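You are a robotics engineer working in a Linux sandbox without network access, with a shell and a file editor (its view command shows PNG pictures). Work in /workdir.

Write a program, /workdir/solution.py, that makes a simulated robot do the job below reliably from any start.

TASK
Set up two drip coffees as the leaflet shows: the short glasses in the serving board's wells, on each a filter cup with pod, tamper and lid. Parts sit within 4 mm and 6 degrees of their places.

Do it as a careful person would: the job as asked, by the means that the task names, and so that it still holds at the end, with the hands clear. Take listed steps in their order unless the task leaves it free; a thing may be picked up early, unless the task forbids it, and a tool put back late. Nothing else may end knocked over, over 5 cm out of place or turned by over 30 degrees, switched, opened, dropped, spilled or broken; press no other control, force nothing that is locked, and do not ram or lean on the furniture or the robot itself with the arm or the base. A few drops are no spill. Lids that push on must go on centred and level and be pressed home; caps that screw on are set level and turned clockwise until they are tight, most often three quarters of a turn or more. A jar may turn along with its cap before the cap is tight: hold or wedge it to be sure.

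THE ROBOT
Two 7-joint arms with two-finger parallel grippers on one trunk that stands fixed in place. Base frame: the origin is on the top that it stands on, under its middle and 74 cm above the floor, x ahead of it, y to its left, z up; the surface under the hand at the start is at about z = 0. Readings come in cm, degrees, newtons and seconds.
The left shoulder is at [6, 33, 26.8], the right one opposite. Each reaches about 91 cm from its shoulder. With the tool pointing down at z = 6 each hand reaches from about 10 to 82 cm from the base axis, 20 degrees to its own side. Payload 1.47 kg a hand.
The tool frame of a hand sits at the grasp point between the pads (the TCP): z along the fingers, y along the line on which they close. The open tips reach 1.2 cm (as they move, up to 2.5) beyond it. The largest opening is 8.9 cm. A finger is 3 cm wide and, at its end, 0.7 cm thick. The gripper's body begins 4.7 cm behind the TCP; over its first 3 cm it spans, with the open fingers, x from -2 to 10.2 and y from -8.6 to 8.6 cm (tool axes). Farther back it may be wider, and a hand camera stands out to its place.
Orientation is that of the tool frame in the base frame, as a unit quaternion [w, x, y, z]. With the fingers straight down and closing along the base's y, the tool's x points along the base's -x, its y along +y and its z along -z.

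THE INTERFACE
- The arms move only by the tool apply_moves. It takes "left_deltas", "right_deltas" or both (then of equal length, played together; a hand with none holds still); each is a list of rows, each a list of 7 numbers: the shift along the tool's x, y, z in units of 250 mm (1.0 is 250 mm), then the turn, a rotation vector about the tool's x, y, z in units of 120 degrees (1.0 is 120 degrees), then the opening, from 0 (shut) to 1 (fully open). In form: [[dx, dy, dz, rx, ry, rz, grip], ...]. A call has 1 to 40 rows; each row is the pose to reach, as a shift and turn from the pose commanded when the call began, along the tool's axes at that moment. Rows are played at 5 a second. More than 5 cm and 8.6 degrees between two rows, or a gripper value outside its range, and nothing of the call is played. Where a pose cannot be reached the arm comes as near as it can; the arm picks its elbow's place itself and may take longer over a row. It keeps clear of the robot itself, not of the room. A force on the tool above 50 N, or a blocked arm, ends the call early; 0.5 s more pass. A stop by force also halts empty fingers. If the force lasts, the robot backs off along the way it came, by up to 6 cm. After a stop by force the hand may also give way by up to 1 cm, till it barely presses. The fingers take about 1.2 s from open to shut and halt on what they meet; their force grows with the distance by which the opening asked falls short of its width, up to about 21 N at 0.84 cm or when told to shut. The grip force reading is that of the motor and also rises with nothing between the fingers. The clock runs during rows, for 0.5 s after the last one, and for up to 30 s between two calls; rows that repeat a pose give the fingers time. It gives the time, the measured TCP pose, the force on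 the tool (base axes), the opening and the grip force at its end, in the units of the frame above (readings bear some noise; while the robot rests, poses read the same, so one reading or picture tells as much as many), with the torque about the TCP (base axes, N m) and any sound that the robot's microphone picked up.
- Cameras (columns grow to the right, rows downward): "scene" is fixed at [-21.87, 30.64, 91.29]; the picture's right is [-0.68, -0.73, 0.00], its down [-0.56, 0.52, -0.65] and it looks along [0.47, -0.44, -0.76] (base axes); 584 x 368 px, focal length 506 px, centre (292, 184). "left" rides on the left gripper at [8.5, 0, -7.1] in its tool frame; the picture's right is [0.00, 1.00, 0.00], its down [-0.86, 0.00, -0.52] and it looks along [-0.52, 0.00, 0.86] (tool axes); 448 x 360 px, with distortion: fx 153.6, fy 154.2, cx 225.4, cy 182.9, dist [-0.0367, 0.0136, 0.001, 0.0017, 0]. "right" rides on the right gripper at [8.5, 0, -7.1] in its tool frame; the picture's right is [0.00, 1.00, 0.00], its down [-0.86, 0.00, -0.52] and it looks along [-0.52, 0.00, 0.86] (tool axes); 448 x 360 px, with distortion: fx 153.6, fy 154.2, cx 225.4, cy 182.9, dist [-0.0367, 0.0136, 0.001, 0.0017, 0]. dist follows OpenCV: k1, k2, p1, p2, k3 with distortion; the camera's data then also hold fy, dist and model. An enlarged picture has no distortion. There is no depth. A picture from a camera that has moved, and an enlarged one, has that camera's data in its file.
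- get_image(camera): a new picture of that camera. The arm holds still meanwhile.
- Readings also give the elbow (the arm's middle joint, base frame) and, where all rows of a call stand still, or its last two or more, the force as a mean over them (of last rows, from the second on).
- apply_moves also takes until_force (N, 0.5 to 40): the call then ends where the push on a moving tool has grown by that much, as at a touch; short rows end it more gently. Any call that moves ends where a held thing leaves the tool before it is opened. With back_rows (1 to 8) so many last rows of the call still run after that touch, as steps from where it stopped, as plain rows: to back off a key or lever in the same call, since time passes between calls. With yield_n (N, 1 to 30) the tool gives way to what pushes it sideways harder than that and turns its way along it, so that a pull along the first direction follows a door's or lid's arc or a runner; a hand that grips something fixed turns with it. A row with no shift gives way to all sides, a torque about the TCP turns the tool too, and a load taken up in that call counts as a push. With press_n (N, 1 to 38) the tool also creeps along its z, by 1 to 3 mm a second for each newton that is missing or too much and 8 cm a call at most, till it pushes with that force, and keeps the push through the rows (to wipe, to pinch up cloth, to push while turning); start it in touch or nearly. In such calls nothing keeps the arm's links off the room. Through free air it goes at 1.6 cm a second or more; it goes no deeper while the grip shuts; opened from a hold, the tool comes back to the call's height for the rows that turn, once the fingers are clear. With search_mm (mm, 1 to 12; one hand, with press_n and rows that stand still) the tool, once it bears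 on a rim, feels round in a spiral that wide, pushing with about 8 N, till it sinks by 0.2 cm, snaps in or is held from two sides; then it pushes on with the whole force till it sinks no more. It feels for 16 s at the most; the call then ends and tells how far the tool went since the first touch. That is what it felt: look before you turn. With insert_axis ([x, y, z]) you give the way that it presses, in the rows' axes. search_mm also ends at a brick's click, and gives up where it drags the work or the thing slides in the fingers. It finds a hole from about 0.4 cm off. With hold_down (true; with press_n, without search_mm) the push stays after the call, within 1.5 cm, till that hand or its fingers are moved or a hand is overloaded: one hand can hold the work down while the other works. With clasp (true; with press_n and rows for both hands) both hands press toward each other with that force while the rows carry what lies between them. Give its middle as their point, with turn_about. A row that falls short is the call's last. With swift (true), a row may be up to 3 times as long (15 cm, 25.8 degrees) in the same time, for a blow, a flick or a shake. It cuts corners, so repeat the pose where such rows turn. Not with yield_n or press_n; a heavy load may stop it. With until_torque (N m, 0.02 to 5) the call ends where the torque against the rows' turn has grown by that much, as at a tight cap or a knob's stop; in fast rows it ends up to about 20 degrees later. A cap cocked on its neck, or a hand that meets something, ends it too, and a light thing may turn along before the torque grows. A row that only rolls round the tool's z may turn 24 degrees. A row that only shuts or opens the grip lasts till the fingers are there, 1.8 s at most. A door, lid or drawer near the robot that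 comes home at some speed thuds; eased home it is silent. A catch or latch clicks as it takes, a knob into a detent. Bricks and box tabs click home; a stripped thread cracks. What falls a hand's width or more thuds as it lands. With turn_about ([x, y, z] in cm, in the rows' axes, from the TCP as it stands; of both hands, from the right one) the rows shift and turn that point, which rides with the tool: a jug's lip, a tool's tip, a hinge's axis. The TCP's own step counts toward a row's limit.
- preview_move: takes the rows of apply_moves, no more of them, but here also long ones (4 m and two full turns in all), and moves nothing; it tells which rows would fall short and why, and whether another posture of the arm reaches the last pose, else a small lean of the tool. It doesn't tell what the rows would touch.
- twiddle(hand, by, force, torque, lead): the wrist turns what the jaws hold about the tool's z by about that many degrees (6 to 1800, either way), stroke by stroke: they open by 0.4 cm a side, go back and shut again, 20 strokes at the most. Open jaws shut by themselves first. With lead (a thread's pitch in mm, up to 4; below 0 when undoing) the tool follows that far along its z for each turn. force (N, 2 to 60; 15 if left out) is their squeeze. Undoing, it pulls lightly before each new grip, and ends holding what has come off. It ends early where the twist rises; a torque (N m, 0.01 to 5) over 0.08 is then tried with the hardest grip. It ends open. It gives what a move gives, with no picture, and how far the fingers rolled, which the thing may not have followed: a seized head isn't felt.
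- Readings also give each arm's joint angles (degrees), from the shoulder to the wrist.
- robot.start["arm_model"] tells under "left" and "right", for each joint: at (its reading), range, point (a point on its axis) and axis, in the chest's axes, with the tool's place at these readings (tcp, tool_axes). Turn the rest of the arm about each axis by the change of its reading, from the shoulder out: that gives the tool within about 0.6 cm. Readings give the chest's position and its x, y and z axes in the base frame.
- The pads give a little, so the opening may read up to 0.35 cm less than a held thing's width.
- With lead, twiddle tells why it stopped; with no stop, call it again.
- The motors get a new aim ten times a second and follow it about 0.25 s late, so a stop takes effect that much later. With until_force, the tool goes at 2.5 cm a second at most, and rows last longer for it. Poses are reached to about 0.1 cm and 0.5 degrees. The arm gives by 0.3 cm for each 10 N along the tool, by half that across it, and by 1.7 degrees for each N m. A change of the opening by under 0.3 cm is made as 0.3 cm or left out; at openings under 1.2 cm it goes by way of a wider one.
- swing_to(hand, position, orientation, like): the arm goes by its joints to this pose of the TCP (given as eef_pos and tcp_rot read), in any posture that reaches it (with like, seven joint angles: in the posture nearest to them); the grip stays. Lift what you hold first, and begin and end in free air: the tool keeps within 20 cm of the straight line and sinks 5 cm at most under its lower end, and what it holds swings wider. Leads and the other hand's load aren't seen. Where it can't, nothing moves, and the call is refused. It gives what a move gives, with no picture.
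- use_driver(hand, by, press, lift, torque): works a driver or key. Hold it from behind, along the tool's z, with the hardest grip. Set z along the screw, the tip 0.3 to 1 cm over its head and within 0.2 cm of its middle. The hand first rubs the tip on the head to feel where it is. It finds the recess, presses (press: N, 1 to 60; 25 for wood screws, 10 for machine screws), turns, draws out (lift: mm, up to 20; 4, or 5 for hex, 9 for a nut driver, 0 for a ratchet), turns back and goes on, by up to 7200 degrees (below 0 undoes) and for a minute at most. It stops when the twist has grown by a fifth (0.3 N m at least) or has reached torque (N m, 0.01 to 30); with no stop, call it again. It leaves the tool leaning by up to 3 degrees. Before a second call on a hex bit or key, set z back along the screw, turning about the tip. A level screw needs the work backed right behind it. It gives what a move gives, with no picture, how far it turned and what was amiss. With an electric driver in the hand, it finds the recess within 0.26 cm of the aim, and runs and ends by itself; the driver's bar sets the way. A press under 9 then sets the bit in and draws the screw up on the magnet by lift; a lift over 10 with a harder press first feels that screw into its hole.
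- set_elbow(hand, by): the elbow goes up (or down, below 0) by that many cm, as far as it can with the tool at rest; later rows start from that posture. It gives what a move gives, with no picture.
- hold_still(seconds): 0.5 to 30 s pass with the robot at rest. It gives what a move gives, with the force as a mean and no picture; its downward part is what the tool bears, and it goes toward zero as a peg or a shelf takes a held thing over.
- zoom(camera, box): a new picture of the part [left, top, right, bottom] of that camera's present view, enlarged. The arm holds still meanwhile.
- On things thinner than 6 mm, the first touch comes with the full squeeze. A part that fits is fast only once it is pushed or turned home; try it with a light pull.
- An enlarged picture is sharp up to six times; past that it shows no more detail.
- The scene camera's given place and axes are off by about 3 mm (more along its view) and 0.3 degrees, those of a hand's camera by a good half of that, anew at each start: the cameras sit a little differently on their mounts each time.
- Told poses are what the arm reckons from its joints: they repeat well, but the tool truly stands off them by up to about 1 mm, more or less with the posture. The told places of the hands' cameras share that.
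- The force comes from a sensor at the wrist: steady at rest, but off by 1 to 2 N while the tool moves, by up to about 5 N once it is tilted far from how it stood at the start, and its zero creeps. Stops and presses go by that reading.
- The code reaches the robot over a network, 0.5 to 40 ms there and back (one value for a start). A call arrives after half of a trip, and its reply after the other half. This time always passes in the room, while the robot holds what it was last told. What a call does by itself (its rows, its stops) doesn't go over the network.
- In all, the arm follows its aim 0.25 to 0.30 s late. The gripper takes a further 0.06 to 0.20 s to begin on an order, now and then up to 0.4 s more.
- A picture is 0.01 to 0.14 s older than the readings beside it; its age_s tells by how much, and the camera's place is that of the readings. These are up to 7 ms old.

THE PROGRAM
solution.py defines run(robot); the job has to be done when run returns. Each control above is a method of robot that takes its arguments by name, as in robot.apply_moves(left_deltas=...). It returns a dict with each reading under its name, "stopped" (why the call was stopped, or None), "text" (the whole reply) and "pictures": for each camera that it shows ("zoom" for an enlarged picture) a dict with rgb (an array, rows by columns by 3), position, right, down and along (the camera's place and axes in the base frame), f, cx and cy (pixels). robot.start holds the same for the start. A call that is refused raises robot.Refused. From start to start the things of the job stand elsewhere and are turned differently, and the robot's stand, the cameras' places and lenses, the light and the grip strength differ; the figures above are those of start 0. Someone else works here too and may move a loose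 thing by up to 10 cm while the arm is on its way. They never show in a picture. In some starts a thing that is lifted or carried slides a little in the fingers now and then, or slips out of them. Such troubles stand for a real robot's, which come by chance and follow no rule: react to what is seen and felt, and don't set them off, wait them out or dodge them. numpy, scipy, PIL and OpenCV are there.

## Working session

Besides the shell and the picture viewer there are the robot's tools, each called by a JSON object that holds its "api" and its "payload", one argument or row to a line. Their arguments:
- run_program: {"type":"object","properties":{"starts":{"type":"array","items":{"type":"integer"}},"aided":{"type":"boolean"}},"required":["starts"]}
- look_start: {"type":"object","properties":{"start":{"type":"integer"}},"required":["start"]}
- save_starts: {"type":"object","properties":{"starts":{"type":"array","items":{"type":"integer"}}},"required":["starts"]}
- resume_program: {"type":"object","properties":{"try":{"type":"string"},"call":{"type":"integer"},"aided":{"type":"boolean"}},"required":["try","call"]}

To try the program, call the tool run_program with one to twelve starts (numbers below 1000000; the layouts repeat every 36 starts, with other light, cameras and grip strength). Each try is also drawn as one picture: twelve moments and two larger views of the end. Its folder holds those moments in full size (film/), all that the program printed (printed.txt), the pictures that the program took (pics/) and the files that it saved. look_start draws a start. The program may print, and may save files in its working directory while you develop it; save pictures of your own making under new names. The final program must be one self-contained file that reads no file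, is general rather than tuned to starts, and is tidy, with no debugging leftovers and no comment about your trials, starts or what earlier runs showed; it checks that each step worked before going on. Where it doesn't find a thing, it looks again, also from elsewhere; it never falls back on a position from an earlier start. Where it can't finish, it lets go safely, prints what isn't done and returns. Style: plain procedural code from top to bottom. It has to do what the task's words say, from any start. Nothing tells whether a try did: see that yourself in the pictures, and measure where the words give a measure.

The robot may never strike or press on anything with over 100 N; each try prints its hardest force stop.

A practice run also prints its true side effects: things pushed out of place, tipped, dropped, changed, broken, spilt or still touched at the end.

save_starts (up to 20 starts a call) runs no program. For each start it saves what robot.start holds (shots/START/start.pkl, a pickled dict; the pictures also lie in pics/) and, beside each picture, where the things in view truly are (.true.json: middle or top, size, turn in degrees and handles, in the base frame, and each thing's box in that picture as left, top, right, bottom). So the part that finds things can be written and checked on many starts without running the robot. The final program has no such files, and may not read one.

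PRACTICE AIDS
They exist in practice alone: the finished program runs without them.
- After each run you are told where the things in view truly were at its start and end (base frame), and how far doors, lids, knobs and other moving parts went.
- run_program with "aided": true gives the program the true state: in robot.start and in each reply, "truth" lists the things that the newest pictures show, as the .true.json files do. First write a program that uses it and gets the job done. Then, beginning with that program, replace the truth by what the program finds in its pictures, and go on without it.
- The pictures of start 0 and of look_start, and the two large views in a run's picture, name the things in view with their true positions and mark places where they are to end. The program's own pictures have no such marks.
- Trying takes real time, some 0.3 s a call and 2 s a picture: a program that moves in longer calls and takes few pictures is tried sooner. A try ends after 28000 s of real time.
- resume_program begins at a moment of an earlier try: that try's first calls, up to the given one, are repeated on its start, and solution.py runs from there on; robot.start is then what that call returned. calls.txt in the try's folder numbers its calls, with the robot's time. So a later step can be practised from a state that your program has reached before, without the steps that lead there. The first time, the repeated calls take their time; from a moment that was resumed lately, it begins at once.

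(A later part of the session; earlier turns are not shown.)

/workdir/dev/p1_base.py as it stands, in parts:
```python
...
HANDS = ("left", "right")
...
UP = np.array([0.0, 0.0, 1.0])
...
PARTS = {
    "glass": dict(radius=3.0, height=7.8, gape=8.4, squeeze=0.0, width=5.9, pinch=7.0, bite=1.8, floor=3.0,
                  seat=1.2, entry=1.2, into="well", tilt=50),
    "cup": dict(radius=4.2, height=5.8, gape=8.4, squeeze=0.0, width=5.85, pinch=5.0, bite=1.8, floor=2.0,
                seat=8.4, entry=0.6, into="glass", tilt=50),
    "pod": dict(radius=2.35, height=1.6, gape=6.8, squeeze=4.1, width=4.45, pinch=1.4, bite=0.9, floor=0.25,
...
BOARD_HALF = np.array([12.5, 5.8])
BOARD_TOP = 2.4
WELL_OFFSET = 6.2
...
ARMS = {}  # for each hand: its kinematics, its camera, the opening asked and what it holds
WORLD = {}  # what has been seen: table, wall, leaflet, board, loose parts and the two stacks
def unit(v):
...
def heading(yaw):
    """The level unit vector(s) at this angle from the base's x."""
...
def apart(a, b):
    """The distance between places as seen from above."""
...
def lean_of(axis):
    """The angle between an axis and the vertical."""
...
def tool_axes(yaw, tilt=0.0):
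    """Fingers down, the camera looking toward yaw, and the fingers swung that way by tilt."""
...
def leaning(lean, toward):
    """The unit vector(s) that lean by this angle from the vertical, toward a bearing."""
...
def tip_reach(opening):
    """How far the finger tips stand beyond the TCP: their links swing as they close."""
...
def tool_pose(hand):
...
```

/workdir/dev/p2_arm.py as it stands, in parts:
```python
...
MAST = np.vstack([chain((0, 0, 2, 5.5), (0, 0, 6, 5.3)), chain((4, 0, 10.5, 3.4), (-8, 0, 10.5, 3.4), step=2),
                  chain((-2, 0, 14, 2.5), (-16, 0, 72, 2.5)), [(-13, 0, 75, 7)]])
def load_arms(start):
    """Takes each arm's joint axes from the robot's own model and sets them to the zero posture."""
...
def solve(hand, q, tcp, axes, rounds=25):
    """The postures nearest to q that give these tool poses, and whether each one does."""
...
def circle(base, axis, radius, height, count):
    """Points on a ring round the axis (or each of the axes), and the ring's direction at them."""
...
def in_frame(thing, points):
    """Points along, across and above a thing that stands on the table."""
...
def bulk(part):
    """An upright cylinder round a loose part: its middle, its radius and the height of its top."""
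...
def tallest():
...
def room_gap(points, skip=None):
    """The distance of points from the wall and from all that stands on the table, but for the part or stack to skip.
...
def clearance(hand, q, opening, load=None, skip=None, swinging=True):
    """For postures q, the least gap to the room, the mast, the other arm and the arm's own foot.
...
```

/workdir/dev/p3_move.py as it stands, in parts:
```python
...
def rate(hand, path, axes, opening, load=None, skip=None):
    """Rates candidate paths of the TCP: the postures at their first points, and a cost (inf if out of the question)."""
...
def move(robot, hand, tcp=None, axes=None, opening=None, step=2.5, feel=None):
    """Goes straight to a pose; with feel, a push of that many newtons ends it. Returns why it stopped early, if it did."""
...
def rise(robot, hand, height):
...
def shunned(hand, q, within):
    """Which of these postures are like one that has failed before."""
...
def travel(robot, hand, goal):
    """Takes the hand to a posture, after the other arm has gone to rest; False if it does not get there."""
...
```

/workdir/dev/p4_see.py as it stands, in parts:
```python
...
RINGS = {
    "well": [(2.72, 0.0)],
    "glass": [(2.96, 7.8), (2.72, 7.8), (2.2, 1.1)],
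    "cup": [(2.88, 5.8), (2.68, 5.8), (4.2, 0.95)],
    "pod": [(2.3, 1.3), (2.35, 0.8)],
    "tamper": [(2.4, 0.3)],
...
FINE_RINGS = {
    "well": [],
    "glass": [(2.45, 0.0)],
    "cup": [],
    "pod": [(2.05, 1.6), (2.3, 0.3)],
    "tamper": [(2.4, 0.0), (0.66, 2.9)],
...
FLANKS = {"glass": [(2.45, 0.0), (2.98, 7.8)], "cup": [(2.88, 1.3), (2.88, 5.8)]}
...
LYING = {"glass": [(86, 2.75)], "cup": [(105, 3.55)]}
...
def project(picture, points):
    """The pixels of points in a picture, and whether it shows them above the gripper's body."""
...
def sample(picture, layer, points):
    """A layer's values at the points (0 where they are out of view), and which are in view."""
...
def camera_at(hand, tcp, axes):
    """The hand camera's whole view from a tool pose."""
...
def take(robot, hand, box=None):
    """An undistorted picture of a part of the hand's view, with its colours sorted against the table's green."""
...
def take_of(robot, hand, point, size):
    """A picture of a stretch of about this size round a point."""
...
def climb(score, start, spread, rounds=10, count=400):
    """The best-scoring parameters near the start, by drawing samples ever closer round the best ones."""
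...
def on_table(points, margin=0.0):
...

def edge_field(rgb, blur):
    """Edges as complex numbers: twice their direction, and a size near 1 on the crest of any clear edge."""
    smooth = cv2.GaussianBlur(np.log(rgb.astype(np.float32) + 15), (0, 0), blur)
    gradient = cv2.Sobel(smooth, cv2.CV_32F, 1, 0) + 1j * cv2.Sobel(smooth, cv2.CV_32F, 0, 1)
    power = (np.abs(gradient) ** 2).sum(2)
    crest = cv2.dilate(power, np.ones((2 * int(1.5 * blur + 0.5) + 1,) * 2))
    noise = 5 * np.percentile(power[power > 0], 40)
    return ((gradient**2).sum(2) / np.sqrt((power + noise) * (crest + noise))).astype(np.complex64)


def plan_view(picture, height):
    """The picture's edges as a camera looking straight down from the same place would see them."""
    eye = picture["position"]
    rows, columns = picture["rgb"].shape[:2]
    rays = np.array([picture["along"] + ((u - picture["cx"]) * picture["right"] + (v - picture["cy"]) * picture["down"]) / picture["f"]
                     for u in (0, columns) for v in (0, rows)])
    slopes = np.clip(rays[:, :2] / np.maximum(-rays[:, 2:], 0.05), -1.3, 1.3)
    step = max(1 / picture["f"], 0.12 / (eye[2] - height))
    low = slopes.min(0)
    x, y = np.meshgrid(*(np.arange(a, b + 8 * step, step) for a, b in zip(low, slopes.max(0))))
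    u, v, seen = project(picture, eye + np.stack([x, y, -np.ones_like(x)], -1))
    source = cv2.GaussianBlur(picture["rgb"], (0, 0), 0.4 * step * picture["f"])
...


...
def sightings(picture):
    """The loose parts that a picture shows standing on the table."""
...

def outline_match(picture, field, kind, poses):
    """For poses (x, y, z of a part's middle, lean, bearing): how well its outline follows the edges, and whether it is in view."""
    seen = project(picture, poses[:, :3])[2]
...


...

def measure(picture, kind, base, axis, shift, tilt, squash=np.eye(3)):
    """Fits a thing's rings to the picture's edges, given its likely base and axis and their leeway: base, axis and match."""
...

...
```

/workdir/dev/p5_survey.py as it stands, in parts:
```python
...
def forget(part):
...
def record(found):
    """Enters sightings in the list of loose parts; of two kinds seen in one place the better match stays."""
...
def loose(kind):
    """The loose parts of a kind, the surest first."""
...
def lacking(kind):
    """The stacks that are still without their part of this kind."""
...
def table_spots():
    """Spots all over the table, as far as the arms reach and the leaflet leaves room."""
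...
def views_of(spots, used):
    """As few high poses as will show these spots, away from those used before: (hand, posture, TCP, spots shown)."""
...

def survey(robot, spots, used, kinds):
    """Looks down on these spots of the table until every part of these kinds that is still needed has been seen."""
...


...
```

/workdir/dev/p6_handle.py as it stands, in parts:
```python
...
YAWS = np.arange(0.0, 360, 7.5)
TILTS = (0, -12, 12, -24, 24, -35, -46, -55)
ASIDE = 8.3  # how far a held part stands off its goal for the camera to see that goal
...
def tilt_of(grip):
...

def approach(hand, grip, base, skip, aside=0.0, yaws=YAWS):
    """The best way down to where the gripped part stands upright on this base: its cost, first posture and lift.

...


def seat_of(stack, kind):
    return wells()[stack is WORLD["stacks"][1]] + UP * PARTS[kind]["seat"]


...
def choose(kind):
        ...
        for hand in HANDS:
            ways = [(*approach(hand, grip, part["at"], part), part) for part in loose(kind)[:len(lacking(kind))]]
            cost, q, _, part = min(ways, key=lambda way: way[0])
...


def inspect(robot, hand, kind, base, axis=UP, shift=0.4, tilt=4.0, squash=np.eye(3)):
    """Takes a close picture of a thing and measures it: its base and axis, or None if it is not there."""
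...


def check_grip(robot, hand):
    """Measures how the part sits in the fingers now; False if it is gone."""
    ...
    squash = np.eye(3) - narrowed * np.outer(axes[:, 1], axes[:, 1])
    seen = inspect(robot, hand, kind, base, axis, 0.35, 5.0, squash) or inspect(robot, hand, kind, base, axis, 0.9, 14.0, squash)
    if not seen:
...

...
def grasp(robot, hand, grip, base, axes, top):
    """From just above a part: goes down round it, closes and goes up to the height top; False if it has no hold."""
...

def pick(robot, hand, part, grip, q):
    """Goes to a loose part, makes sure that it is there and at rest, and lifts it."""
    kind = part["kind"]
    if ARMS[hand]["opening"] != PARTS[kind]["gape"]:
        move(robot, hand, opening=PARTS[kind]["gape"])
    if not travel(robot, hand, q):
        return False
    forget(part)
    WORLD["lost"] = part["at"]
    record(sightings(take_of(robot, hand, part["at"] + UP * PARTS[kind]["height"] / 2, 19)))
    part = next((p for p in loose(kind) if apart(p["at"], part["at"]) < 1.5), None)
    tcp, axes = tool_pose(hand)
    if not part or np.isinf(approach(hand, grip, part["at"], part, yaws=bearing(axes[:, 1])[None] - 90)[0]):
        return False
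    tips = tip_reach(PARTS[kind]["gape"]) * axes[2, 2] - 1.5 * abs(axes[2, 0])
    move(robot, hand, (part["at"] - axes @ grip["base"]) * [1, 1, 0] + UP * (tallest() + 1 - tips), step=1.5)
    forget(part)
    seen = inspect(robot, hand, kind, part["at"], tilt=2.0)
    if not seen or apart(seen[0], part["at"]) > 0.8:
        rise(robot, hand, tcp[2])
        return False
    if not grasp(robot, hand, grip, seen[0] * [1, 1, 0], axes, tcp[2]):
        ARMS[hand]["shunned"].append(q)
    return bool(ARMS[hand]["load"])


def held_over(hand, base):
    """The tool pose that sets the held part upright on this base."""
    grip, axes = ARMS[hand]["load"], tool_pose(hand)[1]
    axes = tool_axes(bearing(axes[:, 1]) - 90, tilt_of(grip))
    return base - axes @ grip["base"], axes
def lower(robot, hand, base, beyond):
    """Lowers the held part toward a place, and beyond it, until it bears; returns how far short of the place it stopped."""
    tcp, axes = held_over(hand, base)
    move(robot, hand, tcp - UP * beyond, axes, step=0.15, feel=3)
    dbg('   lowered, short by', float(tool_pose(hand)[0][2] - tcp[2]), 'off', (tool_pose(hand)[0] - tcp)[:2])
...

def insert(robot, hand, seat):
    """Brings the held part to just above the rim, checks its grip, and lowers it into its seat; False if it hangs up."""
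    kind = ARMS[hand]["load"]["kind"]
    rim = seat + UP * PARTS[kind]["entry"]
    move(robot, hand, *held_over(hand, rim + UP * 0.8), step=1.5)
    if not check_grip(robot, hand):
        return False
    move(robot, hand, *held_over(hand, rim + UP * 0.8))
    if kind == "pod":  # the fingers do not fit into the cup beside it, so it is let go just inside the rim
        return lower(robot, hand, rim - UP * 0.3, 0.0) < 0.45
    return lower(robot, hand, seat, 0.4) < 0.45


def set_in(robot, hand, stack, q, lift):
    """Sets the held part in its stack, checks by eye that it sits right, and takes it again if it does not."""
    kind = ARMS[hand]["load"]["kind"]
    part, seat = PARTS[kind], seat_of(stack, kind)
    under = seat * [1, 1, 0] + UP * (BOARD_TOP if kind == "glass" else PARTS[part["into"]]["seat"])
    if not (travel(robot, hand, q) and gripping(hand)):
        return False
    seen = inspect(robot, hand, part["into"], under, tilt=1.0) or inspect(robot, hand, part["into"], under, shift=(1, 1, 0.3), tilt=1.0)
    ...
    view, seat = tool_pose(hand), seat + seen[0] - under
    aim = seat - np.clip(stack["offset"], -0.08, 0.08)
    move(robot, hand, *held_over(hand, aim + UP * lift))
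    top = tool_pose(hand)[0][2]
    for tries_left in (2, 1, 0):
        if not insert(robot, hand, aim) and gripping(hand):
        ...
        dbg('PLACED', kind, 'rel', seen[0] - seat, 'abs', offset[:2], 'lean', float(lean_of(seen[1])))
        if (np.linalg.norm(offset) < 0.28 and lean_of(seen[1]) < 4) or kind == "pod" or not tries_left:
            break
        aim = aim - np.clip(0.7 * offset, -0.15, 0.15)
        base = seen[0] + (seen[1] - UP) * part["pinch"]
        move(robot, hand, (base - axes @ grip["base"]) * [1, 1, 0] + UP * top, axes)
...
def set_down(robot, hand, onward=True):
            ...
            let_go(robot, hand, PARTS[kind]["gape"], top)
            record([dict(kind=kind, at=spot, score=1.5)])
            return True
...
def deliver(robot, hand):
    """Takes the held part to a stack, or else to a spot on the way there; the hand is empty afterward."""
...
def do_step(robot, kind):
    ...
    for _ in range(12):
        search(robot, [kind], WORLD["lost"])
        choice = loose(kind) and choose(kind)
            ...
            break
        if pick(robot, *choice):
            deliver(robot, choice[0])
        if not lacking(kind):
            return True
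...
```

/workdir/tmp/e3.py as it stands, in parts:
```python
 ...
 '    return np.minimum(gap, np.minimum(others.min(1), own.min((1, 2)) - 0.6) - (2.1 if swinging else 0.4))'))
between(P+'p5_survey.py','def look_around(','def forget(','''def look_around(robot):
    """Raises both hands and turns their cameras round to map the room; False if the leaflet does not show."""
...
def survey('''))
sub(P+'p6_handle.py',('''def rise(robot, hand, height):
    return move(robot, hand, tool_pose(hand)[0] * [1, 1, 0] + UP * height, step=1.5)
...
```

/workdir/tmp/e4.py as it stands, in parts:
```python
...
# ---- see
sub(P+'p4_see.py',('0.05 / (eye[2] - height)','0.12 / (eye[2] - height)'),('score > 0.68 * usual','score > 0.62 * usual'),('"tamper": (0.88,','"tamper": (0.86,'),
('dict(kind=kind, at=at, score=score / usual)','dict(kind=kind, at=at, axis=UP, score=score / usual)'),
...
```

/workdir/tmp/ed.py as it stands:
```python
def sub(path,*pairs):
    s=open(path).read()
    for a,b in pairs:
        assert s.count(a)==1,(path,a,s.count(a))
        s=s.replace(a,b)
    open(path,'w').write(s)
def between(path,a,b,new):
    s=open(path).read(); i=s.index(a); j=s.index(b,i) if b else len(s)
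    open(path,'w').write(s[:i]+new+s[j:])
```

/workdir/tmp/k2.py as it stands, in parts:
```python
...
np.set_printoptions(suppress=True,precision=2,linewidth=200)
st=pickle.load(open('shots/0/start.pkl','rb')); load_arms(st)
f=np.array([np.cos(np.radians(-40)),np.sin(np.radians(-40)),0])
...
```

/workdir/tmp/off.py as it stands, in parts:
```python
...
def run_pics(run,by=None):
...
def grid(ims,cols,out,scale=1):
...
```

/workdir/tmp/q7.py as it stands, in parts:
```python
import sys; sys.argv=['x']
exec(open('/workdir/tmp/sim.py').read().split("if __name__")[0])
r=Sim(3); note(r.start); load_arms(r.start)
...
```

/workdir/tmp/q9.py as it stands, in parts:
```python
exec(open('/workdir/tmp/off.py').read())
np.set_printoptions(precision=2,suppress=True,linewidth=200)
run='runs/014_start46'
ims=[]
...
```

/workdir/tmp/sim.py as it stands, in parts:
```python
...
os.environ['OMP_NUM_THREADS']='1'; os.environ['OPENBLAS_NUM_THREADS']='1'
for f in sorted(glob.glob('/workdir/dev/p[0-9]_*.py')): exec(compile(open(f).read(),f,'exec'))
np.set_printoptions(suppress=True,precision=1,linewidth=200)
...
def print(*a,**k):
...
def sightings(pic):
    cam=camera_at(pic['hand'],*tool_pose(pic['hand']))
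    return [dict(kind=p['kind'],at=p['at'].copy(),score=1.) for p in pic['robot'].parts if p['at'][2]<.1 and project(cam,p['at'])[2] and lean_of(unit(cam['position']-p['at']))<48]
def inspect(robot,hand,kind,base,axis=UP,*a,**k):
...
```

View /workdir/tmp/m.png

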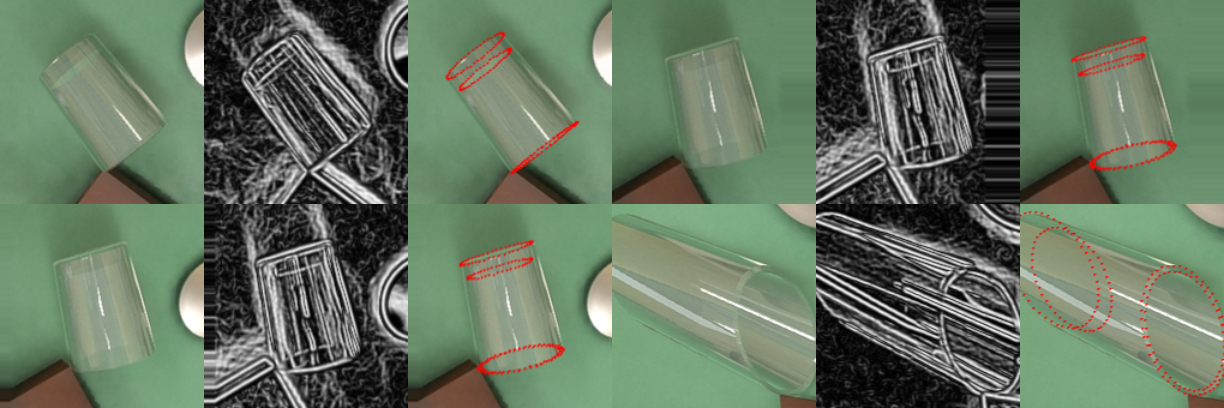

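```bash
cd /workdir && cat > tmp/e5.py <<'EOF'
import sys; sys.path.insert(0,'/workdir/tmp')
from ed import *
P='/workdir/dev/'
between(P+'p4_see.py','def outline_match(','def measure(','''def rays_of(picture, u, v):
    return picture["along"] + (np.multiply.outer(u - picture["cx"], picture["right"])
                               + np.multiply.outer(v - picture["cy"], picture["down"])) / picture["f"]


def strange_edges(picture):
    """The edges in a picture that belong to nothing known, sharp and softened."""
    eye, (rows, columns) = picture["position"], picture["rgb"].shape[:2]
    rays = rays_of(picture, *np.meshgrid(np.arange(2, columns, 4), np.arange(2, rows, 4)))
    heights = np.array([0, 0.8, 1.6, BOARD_TOP, 3.5, 4.5, 6, 7.5, 9, 11, 13, 15])[:, None, None, None]
    points = eye + rays * (heights - eye[2]) / np.minimum(rays[..., 2:], -0.01)
    x, y, z = np.abs(in_frame(WORLD["board"], points))
    board = (np.abs(np.maximum(x - BOARD_HALF[0], y - BOARD_HALF[1])) < 0.6) | (np.hypot(x - WELL_OFFSET, y) < 3.3)
    feet = np.min([apart(points, foot) for foot in [MAST[0, :3]] + [ARMS[hand]["point"][0] for hand in HANDS]], 0) < 8
    known = ((room_gap(points, {}) < 0.5) | (board & (z < BOARD_TOP + 0.1)) | feet).any(0)
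    known |= ~on_table(points[0].reshape(-1, 3), 1).reshape(known.shape)
    sharp = edge_field(picture["rgb"], 1.0, 30) * (1 - cv2.resize(known.astype(np.float32), (columns, rows)))
    return sharp, 2 * (cv2.GaussianBlur(sharp.real, (0, 0), 3) + 1j * cv2.GaussianBlur(sharp.imag, (0, 0), 3))


def outline_match(picture, field, kind, poses):
    """For poses (x, y, z of a part's middle, lean, bearing): how well its outline follows the edges, and how much of it shows."""
    seen = project(picture, poses[:, :3])[2]
    axis = leaning(poses[seen, 3], poses[seen, 4])
    base = poses[seen, :3] - axis * PARTS[kind]["height"] / 2
    curves = [circle(base, axis, radius, height, 14) for radius, height in RINGS[kind] + FINE_RINGS[kind][:1]]
    if kind in FLANKS:
        side = unit(np.cross(axis, picture["position"] - base))[:, None]
        radius, height = np.linspace(*FLANKS[kind], 8).T[..., None]
        curves += [(base[:, None] + axis[:, None] * height + s * side * radius, axis[:, None].repeat(8, 1)) for s in (-1, 1)]
    points, along = np.concatenate(curves, 2)
    (u, v, _), (u1, v1, _) = project(picture, points), project(picture, points + 0.01 * along)
    edges, shown = sample(picture, field, points)
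    result = np.zeros((2, len(poses)))
    result[:, seen] = -(edges * np.exp(-2j * np.arctan2(v1 - v, u1 - u))).real.mean(1), shown.mean(1)
    return result


def resting_poses(kind):
    """How a dropped part may have come to rest: the height of its middle, its lean and the bearing of that lean."""
    radius, height = PARTS[kind]["radius"], PARTS[kind]["height"]
    rests = [(z + up, lean, toward) for lean, z in LYING.get(kind, []) for up in (0, BOARD_TOP) for toward in range(0, 360, 12)]
    for lean, count in ((0, 1), (18, 6), (36, 10)):
        z = height / 2 * np.cos(np.radians(lean)) + radius * np.sin(np.radians(lean))
        rests += [(z + up, lean, 360 * k / count) for up in (0, BOARD_TOP / 2, BOARD_TOP) for k in range(count)]
    return np.array(rests)


def fallen(pictures, kind):
    """The part of this kind, however it lies or leans, that best explains the strange edges in the pictures; else None."""
    sharp, soft = zip(*map(strange_edges, pictures))

    def score(poses, fields):
        match, shown = sum(outline_match(picture, field, kind, poses) for picture, field in zip(pictures, fields))
        return match / (shown + 0.5)

    spots = np.stack(np.meshgrid(np.arange(-10, 110, 0.6), np.arange(-85, 85, 0.6), [2.0]), -1).reshape(-1, 3)
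    busy, shown = sum(np.array(sample(p, cv2.GaussianBlur(np.abs(field), (0, 0), 16), spots)) for p, field in zip(pictures, soft))
    spots, rests = spots[np.argsort(-busy / (shown + 0.5))[:700], :2], resting_poses(kind)
    poses = np.hstack([np.tile(spots, (len(rests), 1)), rests.repeat(len(spots), 0)])
    rough, fits = np.concatenate([score(batch, soft) for batch in np.array_split(poses, 20)]), []
    for _ in range(12):
        pose = poses[rough.argmax()]
        rough[(apart(poses[:, :3], pose[:3]) < 2) & (leaning(*poses[:, 3:].T) @ leaning(*pose[3:]) > 0.9)] = -1
        for fields, spread in ((soft, (0.4, 0.4, 0.5, 8, 12)), (sharp, (0.2, 0.2, 0.25, 4, 6))):
            pose, value = climb(lambda tries: score(tries, fields), pose, spread, 6, 160)
        fits.append((value, pose))
    dbg('FALLEN', kind, len(pictures), *[x for f in sorted(fits, key=lambda f: -f[0])[:4] for x in (float(f[0]), f[1].round(1))])
    value, pose = max(fits, key=lambda fit: fit[0])
    axis = leaning(*pose[3:])
    return dict(kind=kind, at=pose[:3] - axis * PARTS[kind]["height"] / 2, axis=axis, score=value) if value > 0.1 else None


''')
sub(P+'p4_see.py',('def edge_field(rgb, blur):','def edge_field(rgb, blur, over_noise=5):'),('noise = 5 * np','noise = over_noise * np'),
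('''    rays = np.array([picture["along"] + ((u - picture["cx"]) * picture["right"] + (v - picture["cy"]) * picture["down"]) / picture["f"]
                     for u in (0, columns) for v in (0, rows)])
''','''    rays = rays_of(picture, np.array([0, columns, 0, columns]), np.array([0, 0, rows, rows]))
'''))
between(P+'p5_survey.py','def survey(',None,'''def missing(kinds, least_score=0.0):
    return [kind for kind in kinds if sum(p["score"] > least_score for p in loose(kind)) < len(lacking(kind))]


def survey(robot, spots, used, kinds):
    """Looks down on these spots of the table until the parts of these kinds have been seen well; returns the pictures."""
    pictures = []
    for hand, q, tcp, shown in views_of(spots, used):
        if not missing(kinds, 0.75):
            break
        used.append(tcp)
        if not travel(robot, hand, q):
            continue
        u, v, _ = project(camera_at(hand, *tool_pose(hand)), shown)
        for left in (45, 150, 255):
            for top in (0, 85):
                if ((np.abs(u - left - 75) < 62) & (np.abs(v - top - 60) < 50)).any():
                    pictures.append(take(robot, hand, [left, top, left + 150, top + 120]))
                    record(sightings(pictures[-1]))
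    dbg('survey', [(p['kind'], p['at'][:2].round(1).tolist(), round(p['score'], 2)) for p in WORLD['loose']])
    return pictures


def search(robot, kinds):
    """Looks for missing parts: first round where one was lost, then all over the table, and last for one that has fallen over."""
    spots, used, pictures = table_spots(), [], []
    near = spots if WORLD["lost"] is None else spots[apart(spots, WORLD["lost"]) < 15]
    for area in (near, near, spots):
        if missing(kinds):
            pictures += survey(robot, area, used, kinds)
    for kind in missing(kinds) if pictures else []:
        part = fallen(pictures, kind)
        if part:
            WORLD["loose"].append(part)
''')
sub(P+'p6_handle.py',('-35, -46, -55)','-35, -46, 46, -55, -65, -75)'),
('dict(kind=kind, at=spot, score=1.5)','dict(kind=kind, at=spot, axis=UP, score=1.5)'),
('search(robot, [kind], WORLD["lost"])','search(robot, [kind])'),
('''        if pick(robot, *choice):
            deliver(robot, choice[0])
''','''        hand, _, _, q = choice
        if pick(robot, *choice):
            deliver(robot, hand)
        else:
            ARMS[hand]["shunned"].append(q)
'''),
('approach(hand, grip, part["at"], part), part) for','approach(hand, grip, part["at"], part, axis=part["axis"]), part) for'),
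('axis, 0.35, 5.0, squash)','axis, 0.35, 3.5, squash)'))
between(P+'p6_handle.py','def approach(','def seat_of(','''def turn_onto(axis, goal):
    """The smallest turn that takes one unit vector to another."""
    return Rotation.align_vectors([goal], [axis])[0].as_matrix()


def tips_below(axes, opening):
    """How far the lowest corner of the finger tips lies below the TCP."""
    return np.abs(axes[..., 2, :]) @ [1.5, opening / 2 + 0.7, tip_reach(opening)]


def approach(hand, grip, base, skip, aside=0.0, axis=UP):
    """The best way down to where the gripped part has this base and axis: its cost, first posture and lift.

    A way down to a stack begins aside of it, and is made with the part in the hand.
    """
    part, axes = PARTS[grip["kind"]], turn_onto(UP, axis) @ tool_axes(YAWS, tilt_of(grip))
    low = base - axes @ grip["base"]
    usable = (axes[:, 2, 2] < -0.2) & (np.abs(axes[:, 2, 1]) < 0.15) & (low[:, 2] > tips_below(axes, part["width"]) + 0.1)
    if apart(base, ARMS[hand]["point"][0]) > 95 or not usable.any():
        return np.inf, None, 0.0
    axes, low = axes[usable], low[usable]
    lift = max(tallest() + 1.5 - base[2], part["entry"] + 3.5 if aside else 6.0)
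    path = [low + UP * lift + heading(YAWS[usable]) * aside, low + UP * lift, low + UP * (part["entry"] if aside and part["into"] == "cup" else 0)]
    q, cost = rate(hand, path[not aside:], axes, part["gape"], grip if aside else None, skip)
    cost += 20 * np.abs(axes[:, 2, 1]) + 4 * shunned(hand, q, 25) + 12 * shunned(hand, q, 5)
    return cost.min() + abs(tilt_of(grip)) / 12, q[cost.argmin()], lift


''')
between(P+'p6_handle.py','def pick(','def held_over(','''def pick(robot, hand, part, grip, q):
    """Goes to a loose part, makes sure that it is there and at rest, and lifts it."""
    kind, axis = part["kind"], part["axis"]
    gape, pinch = PARTS[kind]["gape"], PARTS[kind]["pinch"]
    if ARMS[hand]["opening"] != gape:
        move(robot, hand, opening=gape)
    if not travel(robot, hand, q):
        return False
    forget(part)
    WORLD["lost"], (tcp, axes) = part["at"], tool_pose(hand)
    record(sightings(take_of(robot, hand, bulk(part)[0], 19)))
    standing = next((p for p in loose(kind) if apart(p["at"], part["at"]) < 1.5), None)
    if standing:
        part = standing
    elif axis is UP:
        return False
    low = part["at"] - axes @ grip["base"]
    if clearance(hand, solve(hand, q, low, axes[None])[0], gape, None, part, False) < 0.1:
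        return False
    move(robot, hand, low * [1, 1, 0] + UP * (max(tallest(), bulk(part)[2]) + 1 + tips_below(axes, gape)), step=1.5)
    forget(part)
    seen = inspect(robot, hand, kind, part["at"], part["axis"], tilt=2.0 if standing else 4.0)
    if not seen or apart(seen[0], part["at"]) > 0.8:
        rise(robot, hand, tcp[2])
        return False
    base = seen[0] * [1, 1, 0] if standing else seen[0] + (seen[1] - axis) * pinch
    return grasp(robot, hand, grip, base, axes, tcp[2])


''')
between(P+'p6_handle.py','def insert(','def set_in(','''def insert(robot, hand, seat):
    """Lowers the held part into its seat, trying a little to each side where it hangs on the rim; False if it does not go in."""
    kind = ARMS[hand]["load"]["kind"]
    rim = seat + UP * PARTS[kind]["entry"]
    for aside in [np.zeros(3), *0.15 * heading(np.array([0.0, 180, 90, 270]))]:
        move(robot, hand, *held_over(hand, rim + aside + UP * 0.8), step=1.5)
        if not check_grip(robot, hand):
            break
        move(robot, hand, *held_over(hand, rim + aside + UP * 0.8))
        if kind == "pod":  # the fingers do not fit into the cup beside it, so it is let go just inside the rim
            short = lower(robot, hand, rim + aside - UP * 0.3, 0.0)
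        else:
            short = lower(robot, hand, seat + aside, 0.4)
        if short < (0.27 if kind in ("cup", "pod", "lid") else 0.5):
            return True
        rise(robot, hand, held_over(hand, rim)[0][2] + 0.8)
    return False


''')
sub(P+'p6_handle.py',('step=0.15, feel=3','step=0.1, feel=2.5'),
('aim = seat - np.clip(stack["offset"], -0.08, 0.08)','aim = seat - 0.3 * stack["offset"]'),
('for tries_left in (2, 1, 0):','for slack in (0.0, 0.03, 0.06, 0.06, np.inf):'),
('''        if (np.linalg.norm(offset) < 0.28 and lean_of(seen[1]) < 4) or kind == "pod" or not tries_left:
            break
        aim = aim - np.clip(0.7 * offset, -0.15, 0.15)
''','''        if kind == "pod" or max(np.linalg.norm(offset) - (0.22 if kind in FLANKS else 0.32), lean_of(seen[1]) - 4) < slack:
            break
        aim = aim - 0.12 * unit(offset)
'''))
sub('/workdir/tmp/sim.py',("dict(kind=p['kind'],at=p['at'].copy(),score=1.)","dict(kind=p['kind'],at=p['at'].copy(),axis=UP,score=1.)"),("def inspect(","def fallen(*a): return None\ndef inspect("))
EOF
python3 tmp/e5.py && ./build.sh && cat > tmp/q8.py <<'EOF'
exec(open('/workdir/tmp/off.py').read())
import time
np.set_printoptions(precision=2,suppress=True,linewidth=200)
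def dbg(*a): print(*[f'{x:.2f}' if isinstance(x,float) else x for x in a])
run='runs/014_start46'
load_arms(pickle.load(open('shots/0/start.pkl','rb')))
WORLD.update(pickle.load(open(run+'/world.pkl','rb'))); WORLD.update(stacks=[dict(parts=['glass']),dict(parts=['glass'])],loose=[])
L=[(x,p) for x,p in run_pics(run,['survey']) if x['n']>41]
for x,p in L: record(sightings(p))
print(len(L),len(WORLD['loose']))
for m in (8,len(L)):
    t=time.time(); print(fallen([p for x,p in L[:m]],'glass')); print(time.time()-t)
grid([np.uint8(np.abs(strange_edges(p)[1])[...,None].clip(0,1).repeat(3,2)*200+p['rgb']*.2) for x,p in L[:24]],6,'tmp/m.png',.45)
EOF
python3 tmp/q8.py; python3 tmp/sim.py '[2,3]' NOROUTE,EXC | cut -c1-200
```

```text
2 done 10 swings 54 short 0 relays 1 noroute 0 costs [1, 11, 1, 13, 0, 5, 1, 25, 4, 1, 6] t12

3 done 10 swings 57 short 0 relays 0 noroute 0 costs [1, 1, 0, 4, 0, 3, 0, 0, 0, 0] t9
Traceback (most recent call last):
  File "/workdir/tmp/q8.py", line 6, in <module>
    load_arms(pickle.load(open('shots/0/start.pkl','rb')))
    ~~~~~~~~~^^^^^^^^^^^^^^^^^^^^^^^^^^^^^^^^^^^^^^^^^^^^^
  File "<string>", line 36, in load_arms
  File "<string>", line 102, in posture
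KeyError: 'left_joint angles'
```

View /workdir/tmp/m.png

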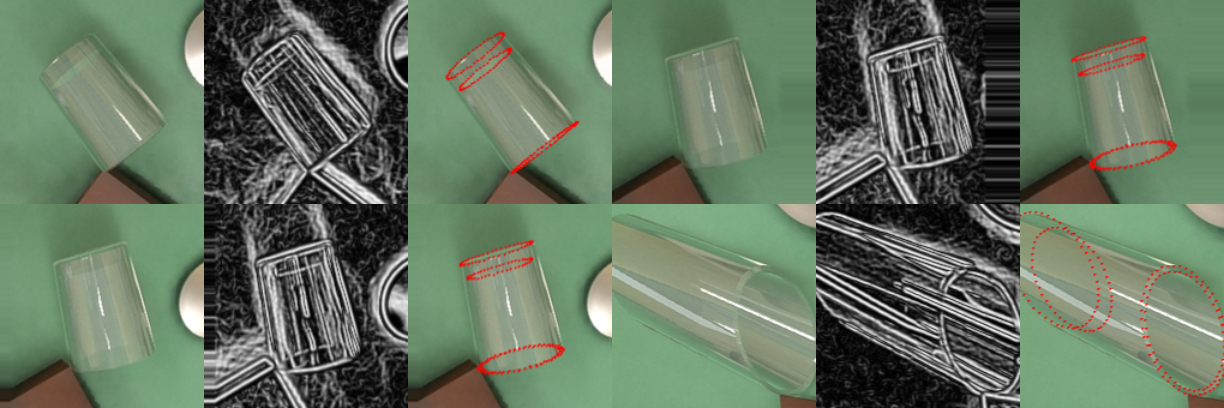

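```bash
cd /workdir && ls && ls runs | tail -30 && wc -l dev/*.py && cat tmp/q8.py
```

```text
__pycache__
build.sh
dev
dev.log
pics
runs
shots
solution.py
start0
tmp
012_start1
012_start16
012_start19
012_start2
012_start28
012_start8
013_start14
013_start16
013_start19
013_start2
013_start22
013_start23
013_start28
013_start29
013_start30
013_start31
013_start33
013_start8
014_start36
014_start37
014_start39
014_start40
014_start41
014_start42
014_start43
014_start45
014_start46
014_start47
014_start48
014_start49
   41 dev/kin.py
  102 dev/p1_base.py
  192 dev/p2_arm.py
  153 dev/p3_move.py
  361 dev/p4_see.py
  133 dev/p5_survey.py
  319 dev/p6_handle.py
   66 dev/wrap.py
   48 dev/xlib.py
 1415 total
exec(open('/workdir/tmp/off.py').read())
import time
np.set_printoptions(precision=2,suppress=True,linewidth=200)
def dbg(*a): print(*[f'{x:.2f}' if isinstance(x,float) else x for x in a])
run='runs/014_start46'
load_arms(pickle.load(open('shots/0/start.pkl','rb')))
WORLD.update(pickle.load(open(run+'/world.pkl','rb'))); WORLD.update(stacks=[dict(parts=['glass']),dict(parts=['glass'])],loose=[])
L=[(x,p) for x,p in run_pics(run,['survey']) if x['n']>41]
for x,p in L: record(sightings(p))
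print(len(L),len(WORLD['loose']))
for m in (8,len(L)):
    t=time.time(); print(fallen([p for x,p in L[:m]],'glass')); print(time.time()-t)
grid([np.uint8(np.abs(strange_edges(p)[1])[...,None].clip(0,1).repeat(3,2)*200+p['rgb']*.2) for x,p in L[:24]],6,'tmp/m.png',.45)
```

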